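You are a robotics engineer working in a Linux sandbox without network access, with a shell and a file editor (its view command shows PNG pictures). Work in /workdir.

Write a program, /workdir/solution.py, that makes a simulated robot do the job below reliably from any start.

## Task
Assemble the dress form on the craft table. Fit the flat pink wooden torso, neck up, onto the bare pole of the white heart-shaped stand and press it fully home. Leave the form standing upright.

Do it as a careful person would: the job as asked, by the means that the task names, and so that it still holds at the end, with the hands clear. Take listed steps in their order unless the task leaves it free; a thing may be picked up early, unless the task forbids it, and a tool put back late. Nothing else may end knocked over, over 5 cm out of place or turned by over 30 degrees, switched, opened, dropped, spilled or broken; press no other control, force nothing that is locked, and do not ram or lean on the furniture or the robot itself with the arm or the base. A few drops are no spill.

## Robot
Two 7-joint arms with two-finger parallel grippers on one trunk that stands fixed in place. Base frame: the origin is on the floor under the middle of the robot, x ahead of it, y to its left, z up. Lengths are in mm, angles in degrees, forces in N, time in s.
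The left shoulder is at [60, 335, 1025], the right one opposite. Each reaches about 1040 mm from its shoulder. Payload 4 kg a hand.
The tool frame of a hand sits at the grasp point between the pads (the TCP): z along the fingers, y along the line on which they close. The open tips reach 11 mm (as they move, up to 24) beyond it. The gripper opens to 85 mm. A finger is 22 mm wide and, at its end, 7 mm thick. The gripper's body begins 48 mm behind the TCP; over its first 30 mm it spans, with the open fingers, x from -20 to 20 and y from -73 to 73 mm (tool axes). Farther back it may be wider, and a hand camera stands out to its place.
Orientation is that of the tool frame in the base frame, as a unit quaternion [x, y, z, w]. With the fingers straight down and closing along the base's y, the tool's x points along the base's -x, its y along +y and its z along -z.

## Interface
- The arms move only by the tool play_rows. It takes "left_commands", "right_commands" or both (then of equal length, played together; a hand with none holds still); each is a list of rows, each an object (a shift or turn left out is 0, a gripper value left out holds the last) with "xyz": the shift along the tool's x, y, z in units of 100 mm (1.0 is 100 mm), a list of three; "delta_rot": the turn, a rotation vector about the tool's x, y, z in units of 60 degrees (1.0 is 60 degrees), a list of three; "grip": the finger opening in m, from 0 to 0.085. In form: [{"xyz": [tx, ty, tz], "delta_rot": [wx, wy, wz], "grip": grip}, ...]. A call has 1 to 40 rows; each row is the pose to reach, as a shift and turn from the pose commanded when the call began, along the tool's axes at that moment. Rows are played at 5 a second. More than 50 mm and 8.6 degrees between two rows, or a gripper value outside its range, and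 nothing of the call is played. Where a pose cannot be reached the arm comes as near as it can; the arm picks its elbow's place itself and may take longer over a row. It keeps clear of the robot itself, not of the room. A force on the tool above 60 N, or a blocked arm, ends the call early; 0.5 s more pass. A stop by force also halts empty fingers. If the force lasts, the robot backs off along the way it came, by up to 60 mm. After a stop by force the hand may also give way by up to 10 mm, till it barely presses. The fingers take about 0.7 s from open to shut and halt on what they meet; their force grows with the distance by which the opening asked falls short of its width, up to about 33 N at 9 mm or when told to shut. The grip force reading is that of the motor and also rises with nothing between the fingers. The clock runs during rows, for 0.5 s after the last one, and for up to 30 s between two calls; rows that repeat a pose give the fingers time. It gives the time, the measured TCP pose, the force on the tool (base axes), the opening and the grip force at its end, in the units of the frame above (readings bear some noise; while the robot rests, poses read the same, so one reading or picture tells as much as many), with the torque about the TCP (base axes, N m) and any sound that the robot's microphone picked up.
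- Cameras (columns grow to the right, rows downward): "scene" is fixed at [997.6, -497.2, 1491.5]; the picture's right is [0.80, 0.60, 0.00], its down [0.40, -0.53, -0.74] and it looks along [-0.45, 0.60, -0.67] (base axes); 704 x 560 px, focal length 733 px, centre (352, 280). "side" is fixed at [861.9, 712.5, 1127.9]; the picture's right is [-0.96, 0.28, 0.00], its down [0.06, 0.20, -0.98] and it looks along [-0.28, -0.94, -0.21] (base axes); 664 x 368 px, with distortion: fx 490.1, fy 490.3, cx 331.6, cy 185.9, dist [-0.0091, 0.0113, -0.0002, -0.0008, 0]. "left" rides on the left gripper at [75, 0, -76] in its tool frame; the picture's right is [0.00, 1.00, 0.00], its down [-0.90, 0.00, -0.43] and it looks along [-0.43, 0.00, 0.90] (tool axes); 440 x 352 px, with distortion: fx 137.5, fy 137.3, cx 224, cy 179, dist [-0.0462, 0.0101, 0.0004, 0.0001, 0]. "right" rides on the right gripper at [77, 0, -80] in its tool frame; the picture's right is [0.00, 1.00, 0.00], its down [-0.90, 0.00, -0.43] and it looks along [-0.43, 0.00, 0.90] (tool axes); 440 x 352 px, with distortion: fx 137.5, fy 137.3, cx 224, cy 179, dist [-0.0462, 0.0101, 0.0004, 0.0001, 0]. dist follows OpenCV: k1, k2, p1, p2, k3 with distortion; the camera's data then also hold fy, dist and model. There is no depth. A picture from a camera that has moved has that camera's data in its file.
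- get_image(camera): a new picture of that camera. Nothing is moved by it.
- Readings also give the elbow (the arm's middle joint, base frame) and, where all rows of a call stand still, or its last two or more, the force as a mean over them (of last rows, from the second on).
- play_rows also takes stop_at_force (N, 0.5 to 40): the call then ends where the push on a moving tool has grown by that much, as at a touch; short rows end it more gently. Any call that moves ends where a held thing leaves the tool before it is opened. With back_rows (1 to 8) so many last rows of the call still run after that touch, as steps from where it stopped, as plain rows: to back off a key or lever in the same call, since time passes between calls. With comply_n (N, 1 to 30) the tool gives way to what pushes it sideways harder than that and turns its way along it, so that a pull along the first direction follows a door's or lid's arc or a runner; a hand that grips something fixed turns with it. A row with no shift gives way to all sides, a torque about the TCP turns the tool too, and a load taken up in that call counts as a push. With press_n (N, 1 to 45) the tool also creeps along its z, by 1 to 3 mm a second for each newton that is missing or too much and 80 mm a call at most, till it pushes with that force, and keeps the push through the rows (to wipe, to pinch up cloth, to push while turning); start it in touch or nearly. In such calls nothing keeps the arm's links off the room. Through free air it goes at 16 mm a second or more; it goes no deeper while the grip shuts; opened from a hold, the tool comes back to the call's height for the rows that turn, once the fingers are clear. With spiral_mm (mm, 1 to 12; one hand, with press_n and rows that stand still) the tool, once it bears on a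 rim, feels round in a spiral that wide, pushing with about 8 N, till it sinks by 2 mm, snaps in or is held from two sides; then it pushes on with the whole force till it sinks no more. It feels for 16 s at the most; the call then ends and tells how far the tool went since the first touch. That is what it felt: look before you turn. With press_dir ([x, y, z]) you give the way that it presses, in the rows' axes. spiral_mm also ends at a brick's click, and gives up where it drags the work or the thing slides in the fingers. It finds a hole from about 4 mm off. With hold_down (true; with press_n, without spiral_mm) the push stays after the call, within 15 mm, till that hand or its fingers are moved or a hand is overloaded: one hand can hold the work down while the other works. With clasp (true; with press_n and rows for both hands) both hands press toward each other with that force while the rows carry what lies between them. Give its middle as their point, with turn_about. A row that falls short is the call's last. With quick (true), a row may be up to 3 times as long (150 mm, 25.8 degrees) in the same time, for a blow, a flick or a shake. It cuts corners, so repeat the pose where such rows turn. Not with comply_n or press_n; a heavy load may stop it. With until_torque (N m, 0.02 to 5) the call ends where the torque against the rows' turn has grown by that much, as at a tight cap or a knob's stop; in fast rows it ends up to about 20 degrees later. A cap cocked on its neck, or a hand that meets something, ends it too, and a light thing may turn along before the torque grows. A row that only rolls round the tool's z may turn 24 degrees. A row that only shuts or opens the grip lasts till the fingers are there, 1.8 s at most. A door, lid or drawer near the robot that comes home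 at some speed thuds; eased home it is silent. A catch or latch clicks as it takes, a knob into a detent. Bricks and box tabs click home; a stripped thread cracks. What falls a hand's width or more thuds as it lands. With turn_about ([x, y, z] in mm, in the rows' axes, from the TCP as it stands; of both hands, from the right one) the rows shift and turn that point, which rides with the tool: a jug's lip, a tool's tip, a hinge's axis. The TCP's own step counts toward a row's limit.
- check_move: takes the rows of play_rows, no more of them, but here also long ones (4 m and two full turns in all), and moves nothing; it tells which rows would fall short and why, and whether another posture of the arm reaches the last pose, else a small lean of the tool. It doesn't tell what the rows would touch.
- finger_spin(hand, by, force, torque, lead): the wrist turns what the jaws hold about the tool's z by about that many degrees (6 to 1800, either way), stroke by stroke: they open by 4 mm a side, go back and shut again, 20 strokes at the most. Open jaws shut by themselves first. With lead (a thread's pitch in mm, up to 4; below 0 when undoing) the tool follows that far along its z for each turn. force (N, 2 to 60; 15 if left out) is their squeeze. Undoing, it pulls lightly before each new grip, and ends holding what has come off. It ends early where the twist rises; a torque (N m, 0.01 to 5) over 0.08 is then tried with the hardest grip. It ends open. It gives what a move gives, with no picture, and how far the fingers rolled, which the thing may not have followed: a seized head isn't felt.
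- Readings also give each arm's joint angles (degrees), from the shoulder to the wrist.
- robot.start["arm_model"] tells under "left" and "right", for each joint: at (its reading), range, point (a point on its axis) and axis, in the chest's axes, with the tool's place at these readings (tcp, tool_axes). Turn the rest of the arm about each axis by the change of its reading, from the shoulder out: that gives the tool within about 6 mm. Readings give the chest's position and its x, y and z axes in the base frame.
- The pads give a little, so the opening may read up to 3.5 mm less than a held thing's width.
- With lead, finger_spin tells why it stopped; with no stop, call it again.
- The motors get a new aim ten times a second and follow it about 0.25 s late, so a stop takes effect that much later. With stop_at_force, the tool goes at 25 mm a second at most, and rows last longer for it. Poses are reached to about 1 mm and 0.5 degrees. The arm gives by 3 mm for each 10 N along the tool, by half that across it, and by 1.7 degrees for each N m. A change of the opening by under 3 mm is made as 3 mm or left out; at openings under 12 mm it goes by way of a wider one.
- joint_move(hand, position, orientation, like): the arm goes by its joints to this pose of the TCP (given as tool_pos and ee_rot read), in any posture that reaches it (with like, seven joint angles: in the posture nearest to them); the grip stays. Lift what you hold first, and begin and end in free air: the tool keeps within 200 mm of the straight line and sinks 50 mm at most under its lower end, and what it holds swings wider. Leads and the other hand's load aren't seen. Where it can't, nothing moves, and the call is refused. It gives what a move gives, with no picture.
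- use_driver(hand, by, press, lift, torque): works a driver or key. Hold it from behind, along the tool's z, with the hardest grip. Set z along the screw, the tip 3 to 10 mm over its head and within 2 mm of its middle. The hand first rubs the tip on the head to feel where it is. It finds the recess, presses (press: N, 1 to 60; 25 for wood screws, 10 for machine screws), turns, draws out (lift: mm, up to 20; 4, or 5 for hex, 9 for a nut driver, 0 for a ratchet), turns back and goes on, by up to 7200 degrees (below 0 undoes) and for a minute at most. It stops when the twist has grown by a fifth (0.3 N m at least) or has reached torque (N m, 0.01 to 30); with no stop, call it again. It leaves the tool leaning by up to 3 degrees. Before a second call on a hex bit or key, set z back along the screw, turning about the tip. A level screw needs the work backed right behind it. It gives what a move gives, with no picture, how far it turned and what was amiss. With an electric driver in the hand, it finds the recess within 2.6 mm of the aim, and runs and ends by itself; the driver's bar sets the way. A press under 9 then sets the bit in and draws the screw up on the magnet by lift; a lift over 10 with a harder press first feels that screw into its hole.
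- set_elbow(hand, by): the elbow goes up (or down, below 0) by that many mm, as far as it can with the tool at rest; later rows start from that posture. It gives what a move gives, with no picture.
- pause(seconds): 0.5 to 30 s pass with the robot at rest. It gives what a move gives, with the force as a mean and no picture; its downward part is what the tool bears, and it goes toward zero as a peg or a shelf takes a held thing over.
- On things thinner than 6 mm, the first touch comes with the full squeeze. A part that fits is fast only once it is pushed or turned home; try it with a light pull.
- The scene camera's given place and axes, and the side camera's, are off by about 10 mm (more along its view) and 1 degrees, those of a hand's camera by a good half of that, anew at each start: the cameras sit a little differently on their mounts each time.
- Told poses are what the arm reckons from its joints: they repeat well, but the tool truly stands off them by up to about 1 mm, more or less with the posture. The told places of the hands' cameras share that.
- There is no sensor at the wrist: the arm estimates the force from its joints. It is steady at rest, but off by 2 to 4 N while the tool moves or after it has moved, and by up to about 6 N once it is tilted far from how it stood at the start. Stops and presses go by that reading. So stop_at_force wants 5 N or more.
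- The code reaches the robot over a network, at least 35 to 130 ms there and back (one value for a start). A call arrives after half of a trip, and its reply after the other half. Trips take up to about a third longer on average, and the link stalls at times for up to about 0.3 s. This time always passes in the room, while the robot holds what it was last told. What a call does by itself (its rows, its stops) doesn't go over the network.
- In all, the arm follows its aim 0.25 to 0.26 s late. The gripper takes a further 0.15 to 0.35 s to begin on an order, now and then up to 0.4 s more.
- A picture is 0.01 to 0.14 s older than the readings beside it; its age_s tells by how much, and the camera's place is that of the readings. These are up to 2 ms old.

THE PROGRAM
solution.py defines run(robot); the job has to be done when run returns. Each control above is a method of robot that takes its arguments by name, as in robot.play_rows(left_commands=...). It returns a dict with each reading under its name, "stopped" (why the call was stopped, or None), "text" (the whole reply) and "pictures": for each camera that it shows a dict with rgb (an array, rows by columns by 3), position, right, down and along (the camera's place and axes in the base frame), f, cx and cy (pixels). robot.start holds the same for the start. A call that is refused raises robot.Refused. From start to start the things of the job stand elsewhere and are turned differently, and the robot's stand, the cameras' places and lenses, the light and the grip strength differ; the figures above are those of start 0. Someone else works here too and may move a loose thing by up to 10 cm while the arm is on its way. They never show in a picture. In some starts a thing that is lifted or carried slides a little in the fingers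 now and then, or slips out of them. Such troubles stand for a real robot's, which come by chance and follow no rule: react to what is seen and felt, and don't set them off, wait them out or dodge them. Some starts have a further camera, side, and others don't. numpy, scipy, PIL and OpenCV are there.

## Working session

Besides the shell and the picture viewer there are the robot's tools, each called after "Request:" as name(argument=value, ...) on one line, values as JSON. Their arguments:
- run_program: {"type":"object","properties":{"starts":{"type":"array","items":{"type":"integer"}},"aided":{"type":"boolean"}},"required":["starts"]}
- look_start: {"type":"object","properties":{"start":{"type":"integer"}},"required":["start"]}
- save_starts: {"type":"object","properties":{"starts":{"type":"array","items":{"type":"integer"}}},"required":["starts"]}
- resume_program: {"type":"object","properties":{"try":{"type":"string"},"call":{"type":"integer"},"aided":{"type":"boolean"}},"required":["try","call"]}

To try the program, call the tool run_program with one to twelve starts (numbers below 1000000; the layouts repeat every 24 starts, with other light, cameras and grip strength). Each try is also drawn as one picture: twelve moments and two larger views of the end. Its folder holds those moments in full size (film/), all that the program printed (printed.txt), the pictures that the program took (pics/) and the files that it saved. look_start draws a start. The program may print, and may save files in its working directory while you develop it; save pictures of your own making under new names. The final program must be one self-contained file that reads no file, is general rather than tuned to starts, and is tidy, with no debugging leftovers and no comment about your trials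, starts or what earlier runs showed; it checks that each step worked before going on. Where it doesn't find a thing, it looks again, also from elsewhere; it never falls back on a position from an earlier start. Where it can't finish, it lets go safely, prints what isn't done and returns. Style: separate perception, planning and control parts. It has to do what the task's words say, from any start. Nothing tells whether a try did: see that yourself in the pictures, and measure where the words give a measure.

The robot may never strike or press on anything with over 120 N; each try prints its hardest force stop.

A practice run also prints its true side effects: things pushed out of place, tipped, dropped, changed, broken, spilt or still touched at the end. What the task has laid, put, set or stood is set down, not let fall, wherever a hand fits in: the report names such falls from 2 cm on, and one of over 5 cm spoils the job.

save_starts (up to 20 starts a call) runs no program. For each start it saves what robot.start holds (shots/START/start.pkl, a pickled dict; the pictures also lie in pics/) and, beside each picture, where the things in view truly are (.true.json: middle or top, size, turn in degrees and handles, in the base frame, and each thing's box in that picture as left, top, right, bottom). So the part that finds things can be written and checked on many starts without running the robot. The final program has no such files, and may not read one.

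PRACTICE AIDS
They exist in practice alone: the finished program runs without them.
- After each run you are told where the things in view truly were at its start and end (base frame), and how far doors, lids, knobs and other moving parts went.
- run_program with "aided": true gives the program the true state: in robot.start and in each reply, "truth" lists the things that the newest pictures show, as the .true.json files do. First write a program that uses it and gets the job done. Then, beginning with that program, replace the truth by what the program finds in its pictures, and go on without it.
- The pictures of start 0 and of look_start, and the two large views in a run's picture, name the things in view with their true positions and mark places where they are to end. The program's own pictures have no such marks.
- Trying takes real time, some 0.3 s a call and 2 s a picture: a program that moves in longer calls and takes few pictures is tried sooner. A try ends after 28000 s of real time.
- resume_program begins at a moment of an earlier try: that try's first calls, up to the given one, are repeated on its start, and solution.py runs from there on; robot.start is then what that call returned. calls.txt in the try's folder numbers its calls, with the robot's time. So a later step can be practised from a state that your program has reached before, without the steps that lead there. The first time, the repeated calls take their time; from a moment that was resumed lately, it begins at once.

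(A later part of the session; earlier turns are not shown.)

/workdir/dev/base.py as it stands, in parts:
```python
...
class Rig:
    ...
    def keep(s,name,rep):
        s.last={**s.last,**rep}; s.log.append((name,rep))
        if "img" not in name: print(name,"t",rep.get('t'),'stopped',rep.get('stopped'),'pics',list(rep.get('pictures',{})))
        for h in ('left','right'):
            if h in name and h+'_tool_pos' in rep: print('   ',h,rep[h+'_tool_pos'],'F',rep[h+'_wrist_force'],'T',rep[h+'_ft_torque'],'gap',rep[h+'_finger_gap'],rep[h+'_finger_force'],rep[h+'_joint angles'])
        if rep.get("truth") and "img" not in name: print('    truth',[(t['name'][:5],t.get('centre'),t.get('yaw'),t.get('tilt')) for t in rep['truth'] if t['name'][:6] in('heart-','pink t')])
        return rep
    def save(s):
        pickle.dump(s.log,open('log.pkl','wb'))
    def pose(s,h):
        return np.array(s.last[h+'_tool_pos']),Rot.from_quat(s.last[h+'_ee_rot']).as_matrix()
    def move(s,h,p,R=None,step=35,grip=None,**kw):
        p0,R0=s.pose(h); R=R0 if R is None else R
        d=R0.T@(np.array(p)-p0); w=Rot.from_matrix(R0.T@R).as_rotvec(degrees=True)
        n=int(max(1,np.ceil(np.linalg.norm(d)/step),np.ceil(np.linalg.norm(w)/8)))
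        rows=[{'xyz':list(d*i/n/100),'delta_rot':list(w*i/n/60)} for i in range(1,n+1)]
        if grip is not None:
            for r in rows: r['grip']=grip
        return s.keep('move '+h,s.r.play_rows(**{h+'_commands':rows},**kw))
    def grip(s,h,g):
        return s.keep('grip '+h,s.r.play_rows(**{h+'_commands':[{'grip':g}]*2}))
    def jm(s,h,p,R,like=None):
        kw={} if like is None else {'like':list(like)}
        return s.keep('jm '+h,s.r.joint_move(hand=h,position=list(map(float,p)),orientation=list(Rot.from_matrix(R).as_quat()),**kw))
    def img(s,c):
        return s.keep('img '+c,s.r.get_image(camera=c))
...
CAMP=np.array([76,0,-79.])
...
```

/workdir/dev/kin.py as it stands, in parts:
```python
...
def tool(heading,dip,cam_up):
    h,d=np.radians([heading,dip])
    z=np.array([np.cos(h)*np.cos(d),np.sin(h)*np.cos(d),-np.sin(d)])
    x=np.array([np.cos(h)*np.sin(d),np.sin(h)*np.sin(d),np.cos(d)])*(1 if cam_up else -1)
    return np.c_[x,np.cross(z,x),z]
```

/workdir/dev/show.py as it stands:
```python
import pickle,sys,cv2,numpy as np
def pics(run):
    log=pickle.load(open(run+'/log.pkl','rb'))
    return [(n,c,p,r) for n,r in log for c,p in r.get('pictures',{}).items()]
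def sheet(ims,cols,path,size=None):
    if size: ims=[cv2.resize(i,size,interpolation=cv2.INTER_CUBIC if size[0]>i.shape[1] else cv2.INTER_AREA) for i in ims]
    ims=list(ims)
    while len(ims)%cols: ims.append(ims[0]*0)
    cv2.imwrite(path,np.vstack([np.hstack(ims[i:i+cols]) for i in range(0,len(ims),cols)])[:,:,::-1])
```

View /tmp/a.png

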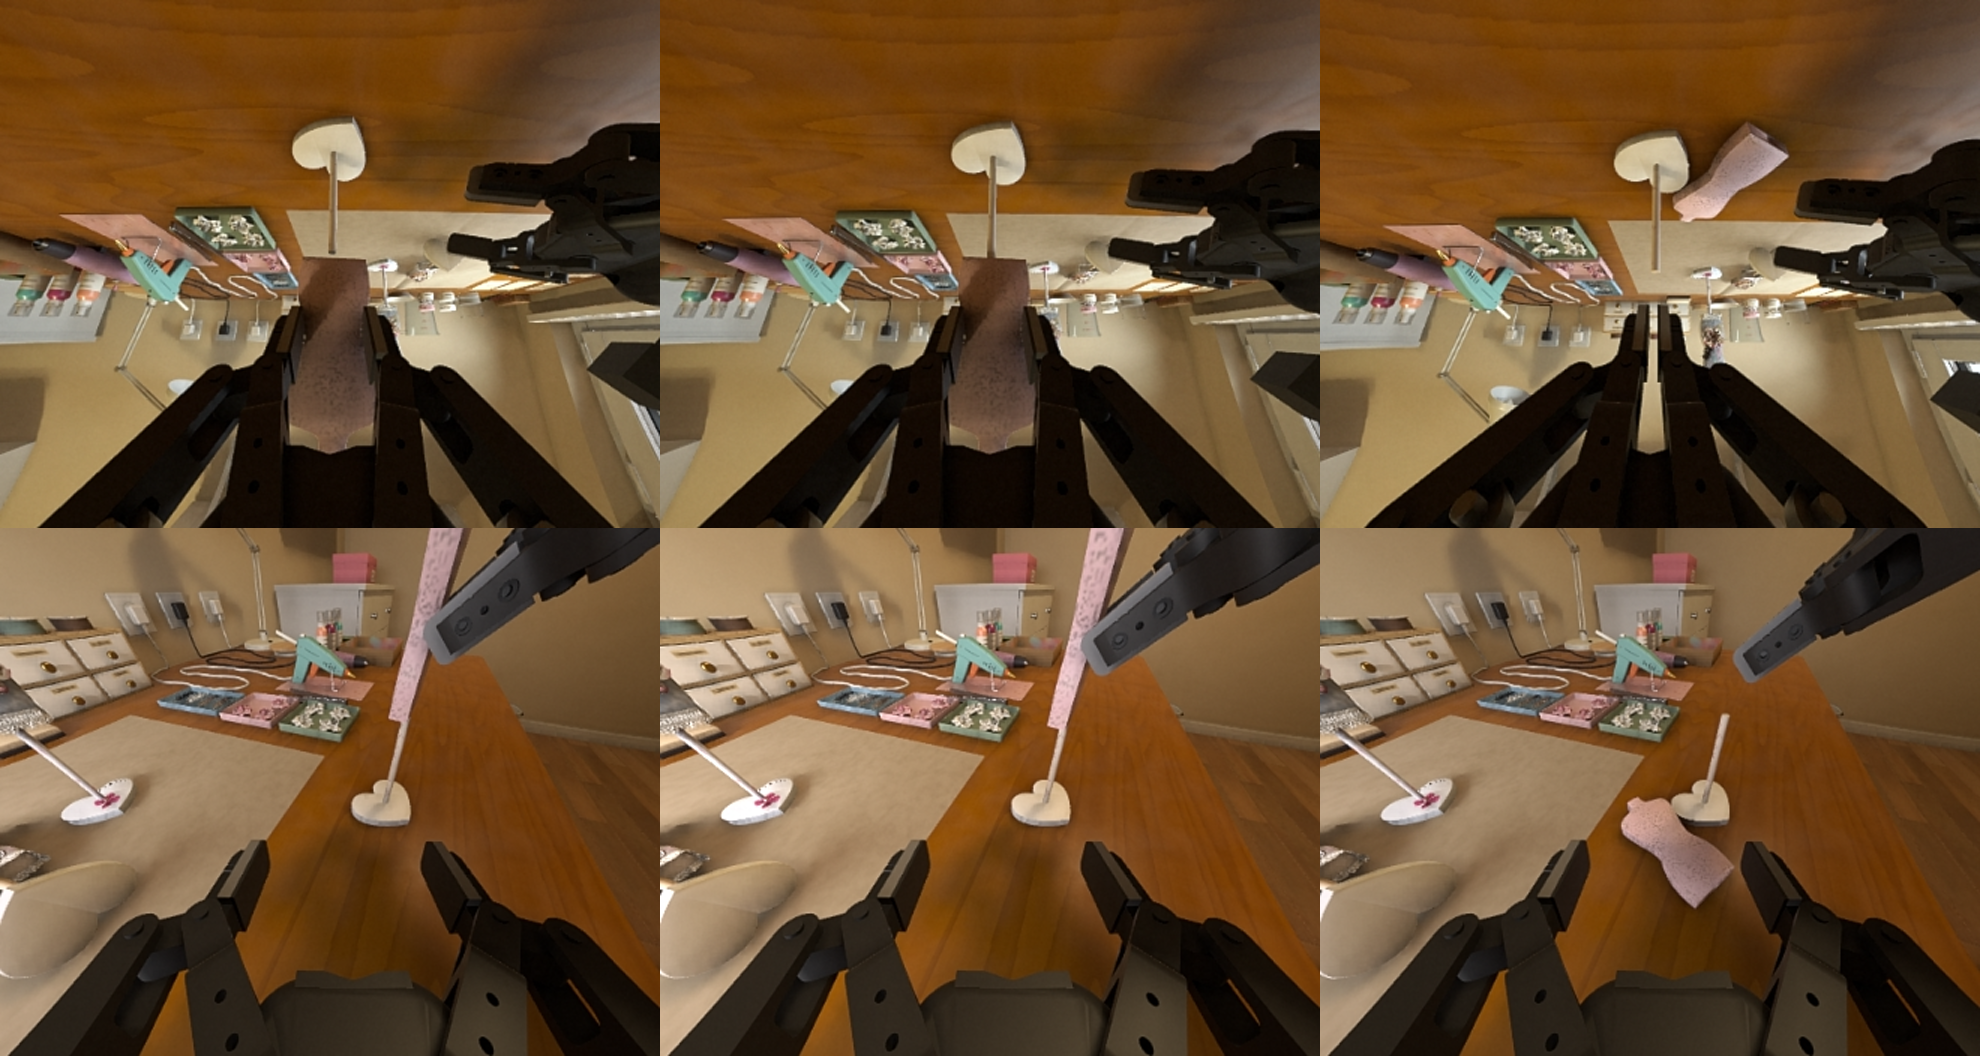

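```bash
cd /workdir/dev; cat >> base.py <<'EOF'
def inhand(g,h,rep):
    for t in rep.get('truth',[]):
        if t['name']=='pink torso':
            p,R=g.pose(h); print('      inhand',(R.T@(np.array(t['centre'])-p)).round(1),t['yaw'],t['tilt'],rep[h+'_finger_gap'])
EOF
cat > e7.py <<'EOF'
def run(robot):
    g=Rig(robot)
    try:
        B=np.array([779.5,80,766.])
        d=np.radians(75); R=tool(0,75,True)
        p=B+[-19,0,0]-R[:,2]*17; p[2]=760+21.5*np.sin(d)+11*np.cos(d)
        g.jm('left',p+[-20,0,130],R); g.img('left')
        g.move('left',p+[0,0,25],R,grip=0.062); g.img('left')
        g.move('left',p+[0,0,-8],R,step=3,stop_at_force=5)
        q,_=g.pose('left')
        g.move('left',[p[0],p[1],q[2]+3.0],R)
        rep=g.grip('left',0.0); g.img('left'); inhand(g,'left',rep)
        pl,Rl=g.pose('left'); Bl=Rl.T@(B-pl)
        B2=np.array([770,130,870.])
        rep=g.move('left',B2-R@Bl,R,step=20); g.img('left'); inhand(g,'left',rep)
        h=np.radians(55); z=np.array([np.cos(h),np.sin(h),0]); x=np.array([np.sin(h),-np.cos(h),0]); Rr=np.c_[x,np.cross(z,x),z]
        G=B2+[-68,0,0]
        g.jm('right',G-z*90,Rr); g.img('right'); g.img('scene')
        g.move('right',G-z*60,Rr,grip=0.04)
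        rep=g.move('right',G,Rr,step=10); g.img('right'); g.img('left'); g.img('scene'); g.img('side'); inhand(g,'left',rep)
        rep=g.grip('right',0.0); inhand(g,'right',rep); print(rep['left_wrist_force'])
        rep=g.grip('left',0.07); inhand(g,'right',rep)
        pl,Rl=g.pose('left')
        g.move('left',pl-Rl[:,2]*50,Rl); g.img('left')
        g.move('left',pl+[-50,30,80],tool(0,55,True)); g.img('left');g.img('right')
    finally:
        g.save()
EOF
cat kin.py base.py e7.py > ../solution.py
```

```text
(no output)
```

Request:
run_program(starts=[5], aided=true)

```text
start 5: the program ran to its end; ended at 38 s after 26 calls; force stops 0; side effects: torso pink is still touched; picture: runs/010_start5/film.png
truly, at the start (base frame, mm): heart-shaped stand middle [836.0, 4.0, 812.0], turned -118.0 degrees; pink torso middle [723.0, 80.0, 766.0], turned -90.0 degrees
truly, at the end (base frame, mm): heart-shaped stand middle [836.0, 4.0, 812.0], turned -118.0 degrees; pink torso middle [714.0, 130.0, 869.0], turned -90.0 degrees; white paper rose middle [956.0, -131.0, 772.0], turned 135.0 degrees; white paper rose middle [1005.0, -130.0, 772.0], turned -171.0 degrees; white paper rose middle [955.0, -179.0, 772.0], turned -127.0 degrees; green rose tray middle [980.0, -155.0, 767.0], turned -90.0 degrees; pearl-trimmed dress form middle [1133.0, 111.0, 872.0], turned -102.0 degrees; peach-rose dress form middle [1111.0, 199.0, 779.0], turned -83.0 degrees; white paper rose middle [1004.0, -179.0, 772.0], turned -9.0 degrees
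.5, -9.9]
    truth [('heart', [836.0, 4.0, 812.0], -118.0, 0), ('pink ', [723.0, 80.0, 766.0], -90.0, 90)]
      inhand [-36.   -0.1   8.8] -90.0 90 47.7
move left t 18.4 stopped None pics []
    left [746.3, 130.1, 887.4] F [-0.9, 0.7, -0.5] T [-0.04, -0.19, -0.02] gap 47.7 28.0 [29.2, 54.8, 28.7, 53.9, -22.3, 61.4, -6.1]
    truth [('heart', [836.0, 4.0, 812.0], -118.0, 0), ('pink ', [714.0, 130.0, 867.0], -90.0, 95)]
      inhand [-36.4   0.2  11.5] -90.0 95 47.7
jm right t 28.6 stopped None pics []
    right [650.9, 56.3, 869.7] F [0.1, -3.4, -0.5] T [0.08, -0.02, 0.84] gap 85.1 0.1 [-19.6, 93.0, -61.3, 102.5, 46.9, -40.3, -44.5]
    truth [('heart', [836.0, 4.0, 812.0], -118.0, 0), ('pink ', [714.0, 130.0, 866.0], -90.0, 95)]
move right t 30.0 stopped None pics []
    right [666.9, 80.7, 870.5] F [-2.1, -4.4, 0.0] T [0.15, -0.07, 0.35] gap 39.5 0.1 [-16.0, 93.0, -62.0, 97.8, 46.8, -39.2, -46.9]
    truth [('heart', [836.0, 4.0, 812.0], -118.0, 0), ('pink ', [714.0, 130.0, 867.0], -90.0, 95)]
move right t 31.9 stopped None pics []
    right [702.5, 130.9, 869.9] F [-1.1, -5.1, -0.1] T [0.09, -0.01, 0.66] gap 39.5 0.0 [-8.9, 93.9, -64.1, 86.9, 46.8, -35.0, -49.6]
    truth [('heart', [836.0, 4.0, 812.0], -118.0, 0), ('pink ', [714.0, 130.0, 867.0], -90.0, 95)]
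      inhand [-36.5   0.1  11.5] -90.0 95 47.7
grip right t 33.7 stopped None pics []
    right [702.3, 129.9, 870.5] F [-2.0, -4.0, -0.3] T [0.15, -0.01, 0.53] gap 12.0 27.2 [-8.8, 93.8, -63.9, 87.3, 45.9, -36.0, -48.9]
    truth [('heart', [836.0, 4.0, 812.0], -118.0, 0), ('pink ', [714.0, 130.0, 869.0], -90.0, 90)]
      inhand [9.5 1.5 6.8] -90.0 90 12.0
[1.2, -0.2, -0.4]
grip left t 35.0 stopped None pics []
    left [746.3, 129.9, 887.4] F [0.8, -0.2, 0.1] T [0.15, 0.19, 0.09] gap 70.5 0.0 [29.5, 54.7, 28.8, 54.4, -22.2, 60.8, -6.1]
    truth [('heart', [836.0, 4.0, 812.0], -118.0, 0), ('pink ', [714.0, 130.0, 869.0], -90.0, 90)]
      inhand [9.3 1.4 6.9] -90.0 90 12.0
move left t 36.1 stopped None pics []
    left [733.3, 130.2, 936.0] F [-0.1, -0.4, 0.2] T [0.12, 0.1, 0.1] gap 70.5 0.1 [30.1, 50.5, 29.3, 53.8, -20.6, 65.4, -7.0]
    truth [('heart', [836.0, 4.0, 812.0], -118.0, 0), ('pink ', [714.0, 130.0, 869.0], -90.0, 90)]
move left t 37.4 stopped None pics []
    left [696.0, 160.0, 967.2] F [-0.3, 0.6, 0.5] T [0.06, -0.06, -0.01] gap 70.5 0.1 [47.3, 36.4, 44.5, 91.0, -32.5, 29.2, 7.2]
    truth [('heart', [836.0, 4.0, 812.0], -118.0, 0), ('pink ', [714.0, 130.0, 869.0], -90.0, 90)]
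```

```bash
cd /workdir/dev; grep -v truth ../runs/010_start5/printed.txt | head -22 | cut -c1-200; python3 -c "
from show import *
P=[p['rgb'] for n,c,p,r in pics('../runs/010_start5')][4:]
sheet([P[i] for i in (0,2,3,4,6,7,8,9,10,11,12)],4,'/tmp/a.png',(440,352))
"
```

```text
start t 0.0 stopped None pics ['scene', 'right', 'left', 'side']
jm left t 9.2 stopped None pics []
    left [736.2, 80.1, 913.8] F [0.6, -0.1, 0.3] T [0.18, 0.1, 0.08] gap 85.1 0.0 [33.3, 55.0, 30.0, 48.7, -21.5, 66.5, -11.6]
move left t 10.7 stopped None pics []
    left [757.0, 80.1, 809.9] F [-1.1, -1.1, 1.1] T [0.25, -0.13, 0.08] gap 62.3 0.0 [32.2, 63.7, 29.4, 49.7, -24.9, 57.2, -10.1]
move left t 13.9 stopped stopped in row 12 (left hand): the force on the tool changed by as much as was asked; the commanded pose now lies on the row's line, as far along as the tool got pics []
    left [755.3, 79.6, 780.7] F [1.0, 0.4, 0.5] T [0.14, 0.12, -0.1] gap 62.3 0.1 [32.3, 65.6, 28.8, 50.9, -25.2, 54.3, -10.5]
move left t 14.6 stopped None pics []
    left [755.5, 79.9, 783.8] F [-0.5, -0.3, -0.3] T [0.16, -0.04, 0.1] gap 62.3 0.1 [32.2, 65.3, 28.6, 51.0, -25.1, 54.4, -9.9]
grip left t 16.7 stopped None pics []
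    left [755.5, 79.8, 783.8] F [-0.4, -0.2, -0.3] T [0.17, -0.08, 0.11] gap 47.7 28.3 [32.2, 65.3, 28.6, 50.9, -25.1, 54.5, -9.9]
      inhand [-36.   -0.1   8.8] -90.0 90 47.7
move left t 18.4 stopped None pics []
    left [746.3, 130.1, 887.4] F [-0.9, 0.7, -0.5] T [-0.04, -0.19, -0.02] gap 47.7 28.0 [29.2, 54.8, 28.7, 53.9, -22.3, 61.4, -6.1]
      inhand [-36.4   0.2  11.5] -90.0 95 47.7
jm right t 28.6 stopped None pics []
    right [650.9, 56.3, 869.7] F [0.1, -3.4, -0.5] T [0.08, -0.02, 0.84] gap 85.1 0.1 [-19.6, 93.0, -61.3, 102.5, 46.9, -40.3, -44.5]
move right t 30.0 stopped None pics []
    right [666.9, 80.7, 870.5] F [-2.1, -4.4, 0.0] T [0.15, -0.07, 0.35] gap 39.5 0.1 [-16.0, 93.0, -62.0, 97.8, 46.8, -39.2, -46.9]
move right t 31.9 stopped None pics []
    right [702.5, 130.9, 869.9] F [-1.1, -5.1, -0.1] T [0.09, -0.01, 0.66] gap 39.5 0.0 [-8.9, 93.9, -64.1, 86.9, 46.8, -35.0, -49.6]
      inhand [-36.5   0.1  11.5] -90.0 95 47.7
```

View /tmp/a.png

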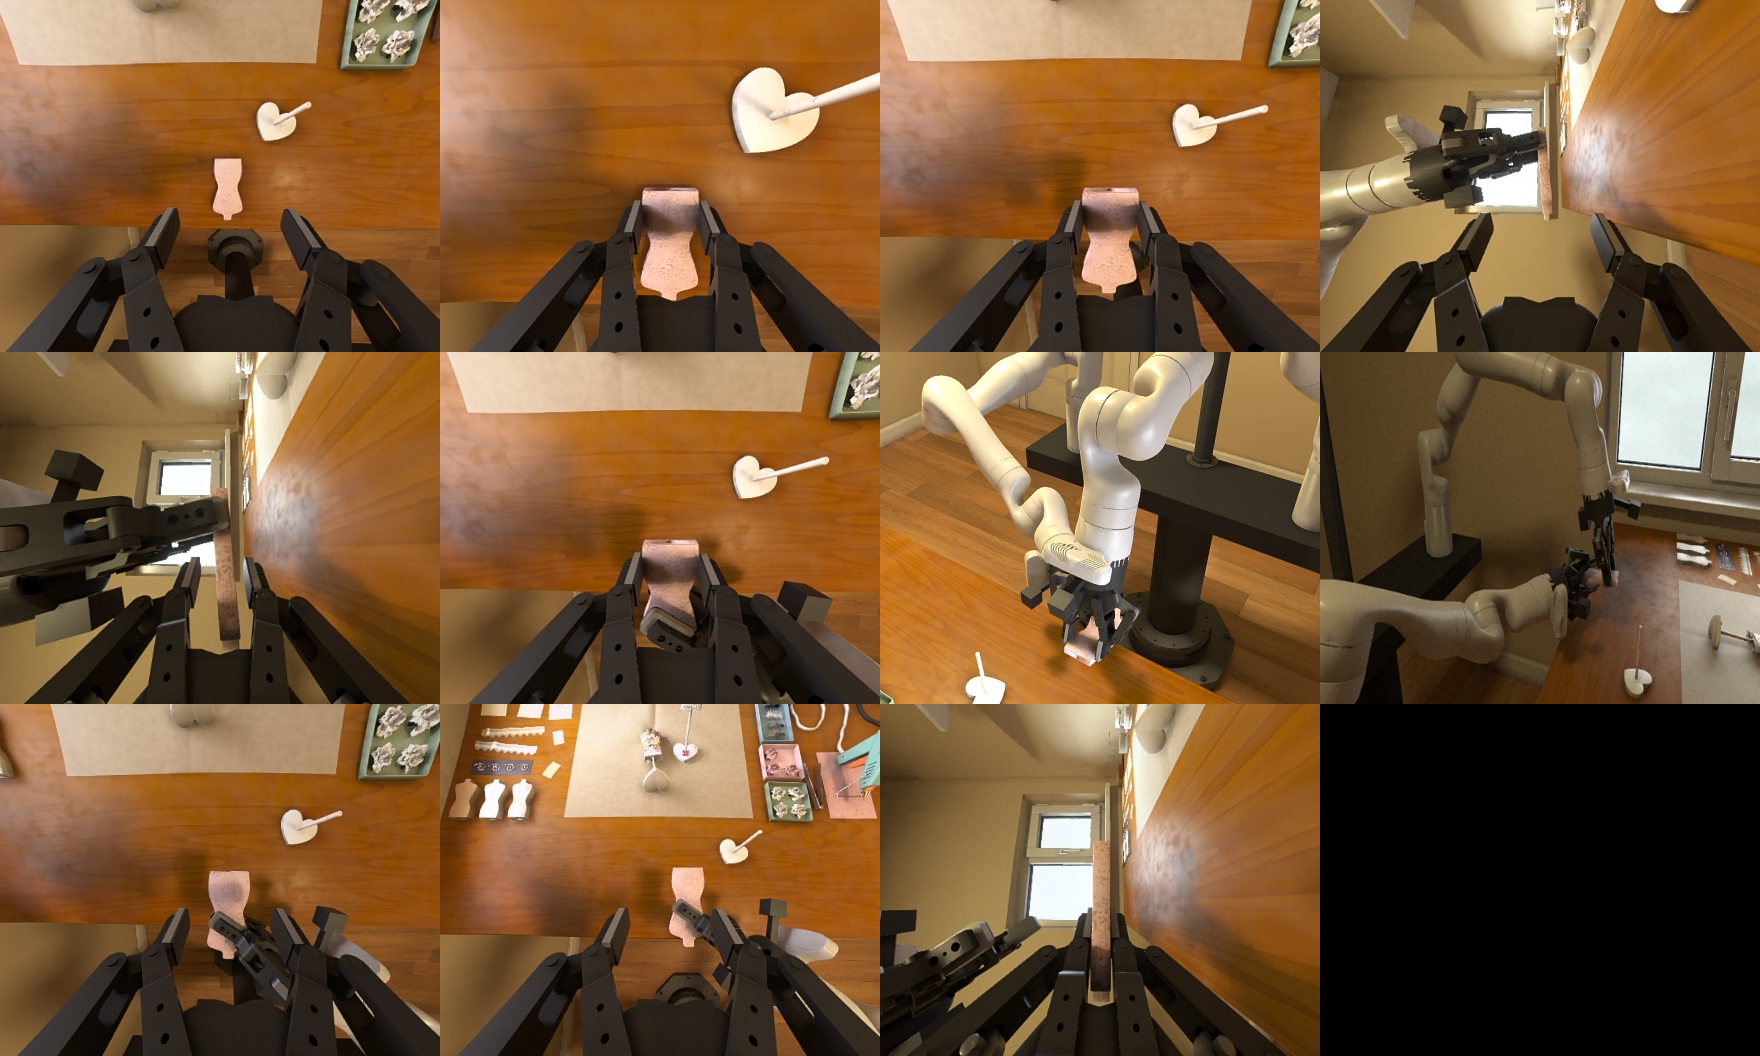

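```bash
cd /workdir/dev; tail -1 ../runs/010_start5/calls.txt; cat > e8.py <<'EOF'
def run(robot):
    g=Rig(robot)
    try:
        p,R=g.pose('left')
        g.move('left',[650,300,1000],tool(-30,45,True))
        p,R=g.pose('right')
        g.move('right',p+[20,-30,90],R)
        R=tool(25,35,False)
        rep=g.move('right',[760,20,975],R); inhand(g,'right',rep); g.img('right')
        rep=g.move('right',[836.5,4.5,950],R); g.img('right')
        Rl=tool(-55,20,True)
        g.move('left',np.array([770,130,960])-Rl@CAMP,Rl); g.img('left')
        rep=g.move('right',[836.5,4.5,938],R,step=5); g.img('right'); g.img('left'); inhand(g,'right',rep)
        rep=g.move('right',[836.5,4.5,922],R,step=1,stop_at_force=5); g.img('right'); g.img('left')
        dn=R.T@[0,0,-1]
        rep=g.keep('spiral right',robot.play_rows(right_commands=[{}]*5,press_n=15,spiral_mm=4,press_dir=list(dn))); print([ (k,v) for k,v in rep.items() if k[:4] not in('left','righ','trut','text','ches')]); inhand(g,'right',rep)
        g.img('right'); g.img('left')
    finally:
        g.save()
EOF
cat kin.py base.py e8.py > ../solution.py
```

```text
26 37.5 s get_image
```

Request:
resume_program(try="010_start5", call=26, aided=true)

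```text
start 5: the program ran to its end; ended at 70 s after 17 calls; force stops 0; side effects: torso pink is still touched; picture: runs/011_start5/film.png
truly, at the start (base frame, mm): heart-shaped stand middle [836.0, 4.0, 812.0], turned -118.0 degrees; pink torso middle [723.0, 80.0, 766.0], turned -90.0 degrees
truly, at the end (base frame, mm): heart-shaped stand middle [834.0, 3.0, 812.0], turned -119.0 degrees; pink torso middle [841.0, 6.0, 920.0], turned -155.0 degrees; white paper rose middle [956.0, -131.0, 772.0], turned 135.0 degrees; white paper rose middle [1005.0, -130.0, 772.0], turned -171.0 degrees; white paper rose middle [955.0, -179.0, 772.0], turned -127.0 degrees; green rose tray middle [980.0, -155.0, 767.0], turned -90.0 degrees; white paper rose middle [1004.0, -179.0, 772.0], turned -9.0 degrees; pearl-trimmed dress form middle [1133.0, 111.0, 872.0], turned -102.0 degrees; pink paper rose middle [1080.0, -130.0, 772.0], turned 18.0 degrees; small craft tongs middle [1032.0, -230.0, 766.0], turned 0.0 degrees; pink paper rose middle [1080.0, -180.0, 772.0], turned -136.0 degrees; peach-rose dress form middle [1111.0, 199.0, 779.0], turned -83.0 degrees; pink rose tray middle [1105.0, -155.0, 767.0], turned -90.0 degrees; pink paper rose middle [1129.0, -131.0, 772.0], turned -88.0 degrees; kraft paper sheet middle [1146.0, 190.0, 761.0], its own corners [[936.0, 427.0, 760.0], [935.0, -62.0, 760.0], [1356.0, -62.0, 760.0], [1357.0, 426.0, 760.0]], 100% lying open; glue gun middle [1052.0, -330.0, 809.0], turned 180.0 degrees
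002.1] F [2.6, 1.2, 1.6] T [0.16, 0.35, -0.01] gap 70.5 0.0 [-28.2, 24.3, -23.7, 104.8, -47.0, 23.2, 78.6]
    truth [('heart', [836.0, 4.0, 812.0], -118.0, 0), ('pink ', [714.0, 130.0, 869.0], -90.0, 90)]
move right t 40.9 stopped None pics []
    right [721.5, 100.1, 959.7] F [1.4, -3.6, -1.6] T [0.31, -0.14, 0.76] gap 12.0 28.1 [-13.2, 84.1, -67.2, 90.1, 40.8, -29.7, -50.9]
    truth [('heart', [836.0, 4.0, 812.0], -118.0, 0), ('pink ', [733.0, 100.0, 959.0], -90.0, 90)]
move right t 44.2 stopped None pics []
    right [760.8, 20.1, 975.5] F [-0.8, -0.5, -1.6] T [0.06, -0.14, 0.11] gap 12.0 27.6 [-7.4, 71.3, -84.3, 83.8, -60.2, -55.8, -67.3]
    truth [('heart', [836.0, 4.0, 812.0], -118.0, 0), ('pink ', [761.0, 20.0, 963.0], -155.0, 0)]
      inhand [10.2 -0.2  7.3] -155.0 0 12.0
move right t 45.6 stopped None pics []
    right [836.2, 4.5, 949.9] F [-1.1, -0.7, -1.0] T [0.08, -0.41, 0.12] gap 12.0 27.7 [-6.0, 76.2, -82.7, 69.7, -63.5, -48.0, -54.8]
    truth [('heart', [836.0, 4.0, 812.0], -118.0, 0), ('pink ', [837.0, 4.0, 938.0], -155.0, 0)]
move left t 48.1 stopped None pics []
    left [798.8, 90.3, 862.0] F [1.5, 2.0, 0.3] T [0.06, 0.32, -0.32] gap 70.5 0.0 [-27.0, 80.5, -60.2, 77.1, -47.1, 12.2, 123.9]
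    truth [('heart', [836.0, 4.0, 812.0], -118.0, 0), ('pink ', [837.0, 4.0, 938.0], -155.0, 0)]
move right t 49.3 stopped None pics []
    right [836.2, 4.3, 937.1] F [-2.6, -3.1, 0.9] T [0.29, -0.22, 0.36] gap 12.0 27.8 [-5.8, 77.0, -81.8, 70.3, -61.7, -47.8, -56.9]
    truth [('heart', [836.0, 4.0, 812.0], -118.0, 0), ('pink ', [837.0, 4.0, 925.0], -155.0, 0)]
      inhand [ 9.5 -0.6  7.5] -155.0 0 12.0
move right t 52.9 stopped stopped in row 15 (right hand): the force on the tool changed by as much as was asked; the commanded pose now lies on the row's line, as far along as the tool got pics []
    right [836.9, 4.6, 932.9] F [-0.5, -1.9, -0.5] T [0.24, -0.3, 0.24] gap 12.0 28.0 [-6.1, 77.3, -81.3, 70.5, -61.2, -46.9, -57.1]
    truth [('heart', [836.0, 4.0, 812.0], -118.0, 0), ('pink ', [838.0, 4.0, 921.0], -155.0, 0)]
spiral right t 70.2 stopped None pics []
    right [839.9, 6.4, 930.5] F [-0.3, 0.6, 7.8] T [-0.04, -0.1, 0.06] gap 12.0 28.1 [-5.7, 76.7, -79.2, 70.2, -61.1, -45.1, -58.4]
    truth [('heart', [834.0, 3.0, 812.0], -119.0, 0), ('pink ', [841.0, 6.0, 920.0], -155.0, 6)]
[('stopped', None), ('t', 70.2), ('the right tool went since the first touch', [2.7, 1.4, -2.4]), ('pictures', {})]
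      inhand [ 8.2 -0.8  6.6] -155.0 6 12.0
```

```bash
cd /workdir/dev; python3 -c "
from show import *
P=[p['rgb'] for n,c,p,r in pics('../runs/011_start5') if c in('left','right')][-6:]
sheet(P[0::2]+P[1::2],3,'/tmp/a.png',(550,440))
"
```

```text
(no output)
```

View /tmp/a.png

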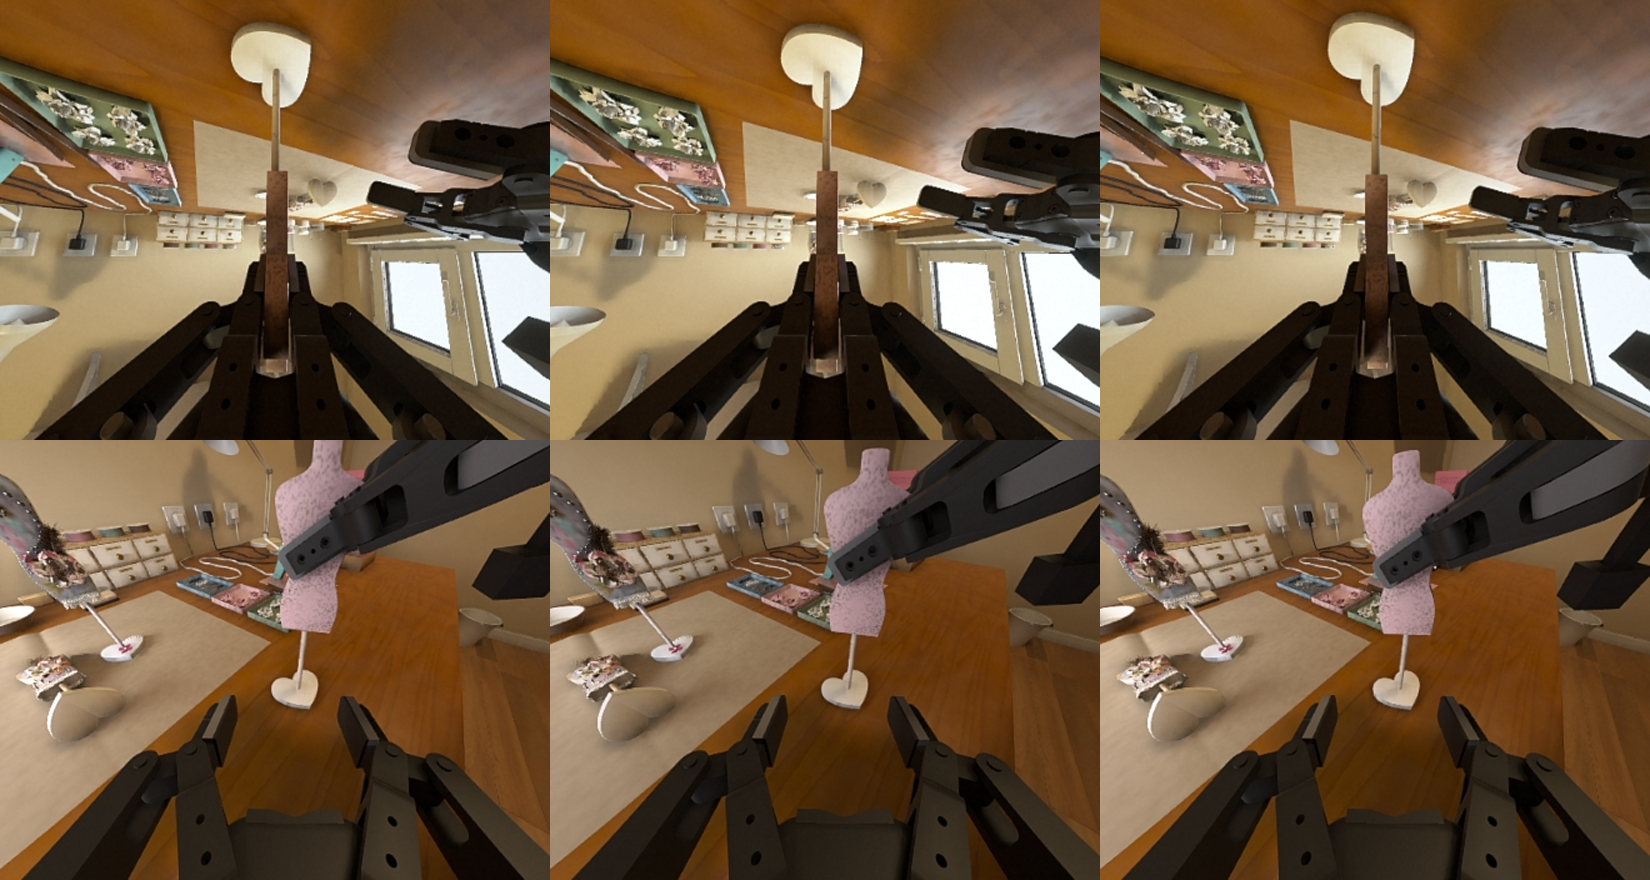

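```bash
cd /workdir/dev; tail -12 ../runs/011_start5/calls.txt | head -5; cat > e9.py <<'EOF'
def run(robot):
    g=Rig(robot)
    try:
        R=tool(25,35,False)
        for dx,dy in [(-1.5,0),(-1.5,-1),(-1.5,1),(-2.5,0),(-.5,0),(-.5,1),(-.5,-1)]:
            g.move('right',[836.5+dx,4.5+dy,936],R,step=5)
            rep=g.move('right',[836.5+dx,4.5+dy,924],R,step=1,stop_at_force=5); g.img('right'); g.img('left'); inhand(g,'right',rep)
            if rep['right_tool_pos'][2]<930: break
        else: return
        dn=R.T@[0,0,-1]
        for f in (5,8,12,18,24):
            rep=g.keep('press right',robot.play_rows(right_commands=[{}]*15,press_n=f,press_dir=list(dn))); print([ (k,v) for k,v in rep.items() if k[:4] not in('left','righ','trut','text','ches','pict')]); inhand(g,'right',rep)
        g.img('right'); g.img('left')
    finally:
        g.save()
EOF
cat kin.py base.py e9.py > ../solution.py
```

```text
32 45.6 s get_image
33 48.1 s play_rows
34 48.1 s get_image
35 49.3 s play_rows
36 49.4 s get_image
```

Request:
resume_program(try="011_start5", call=36, aided=true)

```text
start 5: the program ran to its end; ended at 71 s after 28 calls; force stops 0; side effects: torso pink is still touched; picture: runs/012_start5/film.png
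truly, at the start (base frame, mm): heart-shaped stand middle [836.0, 4.0, 812.0], turned -118.0 degrees; pink torso middle [723.0, 80.0, 766.0], turned -90.0 degrees
truly, at the end (base frame, mm): heart-shaped stand middle [836.0, 4.0, 812.0], turned -118.0 degrees; pink torso middle [837.0, 3.0, 921.0], turned -155.0 degrees; white paper rose middle [956.0, -131.0, 772.0], turned 135.0 degrees; white paper rose middle [1005.0, -130.0, 772.0], turned -171.0 degrees; white paper rose middle [955.0, -179.0, 772.0], turned -127.0 degrees; green rose tray middle [980.0, -155.0, 767.0], turned -90.0 degrees; white paper rose middle [1004.0, -179.0, 772.0], turned -9.0 degrees; pearl-trimmed dress form middle [1133.0, 111.0, 872.0], turned -102.0 degrees; pink paper rose middle [1080.0, -130.0, 772.0], turned 18.0 degrees; small craft tongs middle [1032.0, -230.0, 766.0], turned 0.0 degrees; pink paper rose middle [1080.0, -180.0, 772.0], turned -136.0 degrees; peach-rose dress form middle [1111.0, 199.0, 779.0], turned -83.0 degrees; pink rose tray middle [1105.0, -155.0, 767.0], turned -90.0 degrees; pink paper rose middle [1129.0, -131.0, 772.0], turned -88.0 degrees; kraft paper sheet middle [1146.0, 190.0, 761.0], its own corners [[936.0, 427.0, 760.0], [935.0, -62.0, 760.0], [1356.0, -62.0, 760.0], [1357.0, 426.0, 760.0]], 100% lying open; glue gun middle [1052.0, -330.0, 809.0], turned 180.0 degrees
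 tool got pics []
    right [834.2, 4.8, 932.7] F [0.7, -2.2, 1.0] T [0.09, 0.13, 0.25] gap 12.0 27.9 [-6.2, 76.9, -80.8, 71.4, -60.7, -46.8, -58.4]
    truth [('heart', [836.0, 4.0, 812.0], -118.0, 0), ('pink ', [835.0, 4.0, 921.0], -155.0, 1)]
      inhand [ 9.4 -1.1  7. ] -155.0 1 12.0
move right t 62.4 stopped None pics []
    right [835.6, 4.5, 936.0] F [1.0, -1.1, 1.2] T [0.09, 0.21, 0.08] gap 12.0 27.6 [-5.9, 76.5, -80.9, 70.4, -62.4, -47.0, -56.9]
    truth [('heart', [836.0, 4.0, 812.0], -118.0, 0), ('pink ', [836.0, 4.0, 924.0], -155.0, 0)]
move right t 64.8 stopped stopped in row 9 (right hand): the force on the tool changed by as much as was asked; the commanded pose now lies on the row's line, as far along as the tool got pics []
    right [835.3, 4.4, 932.7] F [1.5, -1.0, 2.8] T [-0.03, 0.34, 0.22] gap 12.0 27.8 [-5.9, 76.7, -80.6, 70.6, -62.0, -46.8, -57.3]
    truth [('heart', [836.0, 4.0, 812.0], -118.0, 0), ('pink ', [836.0, 4.0, 921.0], -155.0, 0)]
      inhand [ 9.3 -0.6  7.1] -155.0 0 12.0
move right t 65.6 stopped None pics []
    right [835.3, 6.0, 936.2] F [-0.5, -0.5, -0.2] T [0.14, 0.05, 0.11] gap 12.0 28.1 [-5.8, 76.5, -80.8, 70.2, -62.8, -46.7, -57.0]
    truth [('heart', [836.0, 4.0, 812.0], -118.0, 0), ('pink ', [836.0, 6.0, 924.0], -155.0, 0)]
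move right t 68.0 stopped stopped in row 9 (right hand): the force on the tool changed by as much as was asked; the commanded pose now lies on the row's line, as far along as the tool got pics []
    right [835.6, 5.8, 932.7] F [0.1, -1.1, 0.6] T [0.14, 0.05, 0.26] gap 12.0 27.8 [-5.7, 76.6, -80.2, 70.5, -61.9, -46.6, -57.7]
    truth [('heart', [836.0, 4.0, 812.0], -118.0, 0), ('pink ', [836.0, 5.0, 921.0], -155.0, 0)]
      inhand [ 9.6 -0.9  6.8] -155.0 0 12.0
move right t 68.9 stopped None pics []
    right [835.9, 3.1, 935.6] F [-0.1, -1.3, 0.4] T [0.13, 0.07, 0.26] gap 12.0 28.1 [-6.0, 76.3, -80.4, 70.6, -62.4, -46.6, -57.3]
    truth [('heart', [836.0, 4.0, 812.0], -118.0, 0), ('pink ', [836.0, 3.0, 923.0], -155.0, 0)]
move right t 71.2 stopped stopped in row 9 (right hand): the force on the tool changed by as much as was asked; the commanded pose now lies on the row's line, as far along as the tool got pics []
    right [836.1, 3.1, 932.8] F [0.5, -1.4, 1.8] T [0.08, -0.03, 0.32] gap 12.0 27.6 [-6.3, 76.6, -80.2, 71.1, -61.4, -45.9, -58.5]
    truth [('heart', [836.0, 4.0, 812.0], -118.0, 0), ('pink ', [837.0, 3.0, 921.0], -155.0, 1)]
      inhand [ 9.3 -0.6  7.3] -155.0 1 12.0
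```

```bash
cd /workdir/dev; sed -e 's/stop_at_force=5/stop_at_force=16/; s/4.5+dy,924/4.5+dy,918/; s/<930/<926/; s/for dx,dy in .*/for dx,dy in [(-.5,0),(0.5,0.5),(0.5,-0.5),(-1.5,0),(-.5,1),(-.5,-1),(1.5,0),(0.5,1.5)]:/' e9.py > e10.py; sed -i 's/        if rep.get("truth") and "img" not in name: print/        if 0: print/' base.py; sed -i "s/print('      inhand',/print('      inhand',t['centre'],[x['centre'] for x in rep['truth'] if x['name'][:6]=='heart-'],/; s/,rep\[h+'_joint angles'\])/)/; s/'stopped',rep.get('stopped'),'pics',list(rep.get('pictures',{})))/str(rep.get('stopped'))[:70])/" base.py; cat kin.py base.py e10.py > ../solution.py
```

```text
(no output)
```

Request:
resume_program(try="011_start5", call=36, aided=true)

```text
start 5: the program ran to its end; ended at 77 s after 15 calls; force stops 0; side effects: stand was pushed out of place; torso pink is still touched; stand is still touched; torso pink does not stay where it was left; picture: runs/013_start5/film.png
truly, at the start (base frame, mm): heart-shaped stand middle [836.0, 4.0, 812.0], turned -118.0 degrees; pink torso middle [723.0, 80.0, 766.0], turned -90.0 degrees
truly, at the end (base frame, mm): heart-shaped stand middle [786.0, -14.0, 816.0], turned -99.0 degrees; pink torso middle [852.0, 12.0, 826.0], turned -154.0 degrees; white paper rose middle [956.0, -131.0, 772.0], turned 135.0 degrees; white paper rose middle [1005.0, -130.0, 772.0], turned -171.0 degrees; green rose tray middle [980.0, -155.0, 767.0], turned -90.0 degrees; white paper rose middle [955.0, -179.0, 772.0], turned -127.0 degrees; white paper rose middle [1004.0, -179.0, 772.0], turned -9.0 degrees; pink paper rose middle [1080.0, -130.0, 772.0], turned 18.0 degrees; small craft tongs middle [1032.0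, -230.0, 766.0], turned 0.0 degrees; pink paper rose middle [1080.0, -180.0, 772.0], turned -136.0 degrees; pink rose tray middle [1105.0, -155.0, 767.0], turned -90.0 degrees; pearl-trimmed dress form middle [1133.0, 111.0, 872.0], turned -102.0 degrees; pink paper rose middle [1129.0, -131.0, 772.0], turned -88.0 degrees; peach-rose dress form middle [1111.0, 199.0, 779.0], turned -83.0 degrees; kraft paper sheet middle [1146.0, 190.0, 761.0], its own corners [[936.0, 427.0, 760.0], [935.0, -62.0, 760.0], [1356.0, -62.0, 760.0], [1357.0, 426.0, 760.0]], 100% lying open; silicone mat middle [1045.0, -330.0, 761.0], turned -90.0 degrees
start t 49.4 None
move right t 50.1 None
    right [837.0, 4.8, 937.1] F [-3.0, -0.5, -1.2] T [0.17, -0.48, -0.08] gap 12.0 27.3
move right t 54.6 None
    right [836.5, 5.2, 932.3] F [0.6, -1.0, 13.4] T [0.08, -0.13, 0.23] gap 12.0 27.4
      inhand [837.0, 5.0, 921.0] [[836.0, 4.0, 812.0]] [ 9.2 -0.3  6.6] -155.0 1 12.0
move right t 55.5 None
    right [837.1, 5.2, 932.3] F [2.0, -0.1, 9.3] T [0.19, -0.11, 0.28] gap 12.0 27.9
move right t 59.0 None
    right [837.8, 6.0, 920.0] F [2.0, 0.9, 9.6] T [0.18, -0.42, 0.18] gap 12.0 27.3
      inhand [841.0, 7.0, 917.0] [[828.0, 2.0, 814.0]] [ 0.6 -0.5  4.4] -155.0 20 12.0
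press right t 62.7 None
    right [836.7, 5.1, 920.3] F [0.0, 0.4, 4.1] T [0.06, -0.28, 0.11] gap 12.0 27.5
[('stopped', None), ('t', 62.7)]
      inhand [840.0, 6.0, 917.0] [[826.0, 1.0, 815.0]] [ 0.7 -0.6  4.7] -155.0 21 12.0
press right t 66.3 None
    right [836.8, 5.3, 920.0] F [-0.1, 0.4, 8.0] T [-0.02, -0.19, 0.09] gap 12.0 28.1
[('stopped', None), ('t', 66.3)]
      inhand [840.0, 6.0, 917.0] [[826.0, 1.0, 814.0]] [ 0.6 -0.7  4.3] -155.0 21 12.0
press right t 69.8 None
    right [837.3, 5.8, 916.1] F [1.3, 1.2, 10.2] T [0.11, -0.17, 0.09] gap 12.0 27.4
[('stopped', None), ('t', 69.8)]
      inhand [842.0, 7.0, 915.0] [[823.0, 1.0, 814.0]] [-1.8 -0.9  4.5] -155.0 26 12.0
press right t 73.5 None
    right [834.6, 3.6, 836.8] F [-0.2, -1.7, -0.5] T [0.21, -0.01, 0.34] gap 12.0 26.9
[('stopped', None), ('t', 73.5)]
      inhand [850.0, 10.0, 841.0] [[789.0, -14.0, 814.0]] [-13.2  -0.7  11. ] -155.0 70 12.0
press right t 77.0 None
    right [835.8, 5.2, 822.2] F [-2.0, -2.5, 23.5] T [-0.22, 0.86, 0.29] gap 12.0 28.3
[('stopped', None), ('t', 77.0)]
      inhand [852.0, 12.0, 826.0] [[786.0, -14.0, 816.0]] [-13.5  -0.7  11.8] -154.0 74 12.0
```

```bash
cd /workdir/dev; python3 -c "
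from show import *
P=[p for n,c,p,r in pics('../runs/006_start5') if c=='left'][-1]
Q=[p for n,c,p,r in pics('../runs/005_start5')][4:]
A=[p for n,c,p,r in pics('../runs/009_start5') if c=='right'][-1]
B=[p for n,c,p,r in pics('../runs/009_start5') if c=='left'][-1]
def cr(im,x,y,r): return cv2.resize(im[y-r:y+r,x-r:x+r],(480,480),interpolation=cv2.INTER_CUBIC)
sheet([cr(P['rgb'],310,150,60),cr(P['rgb'],303,150,20),cr(Q[4]['rgb'],420,135,20),cr(A['rgb'],224,170,20),cr(B['rgb'],268,130,20),cr(Q[3]['rgb'],420,48,20)],3,'/tmp/a.png')
"

```

```text
(no output)
```

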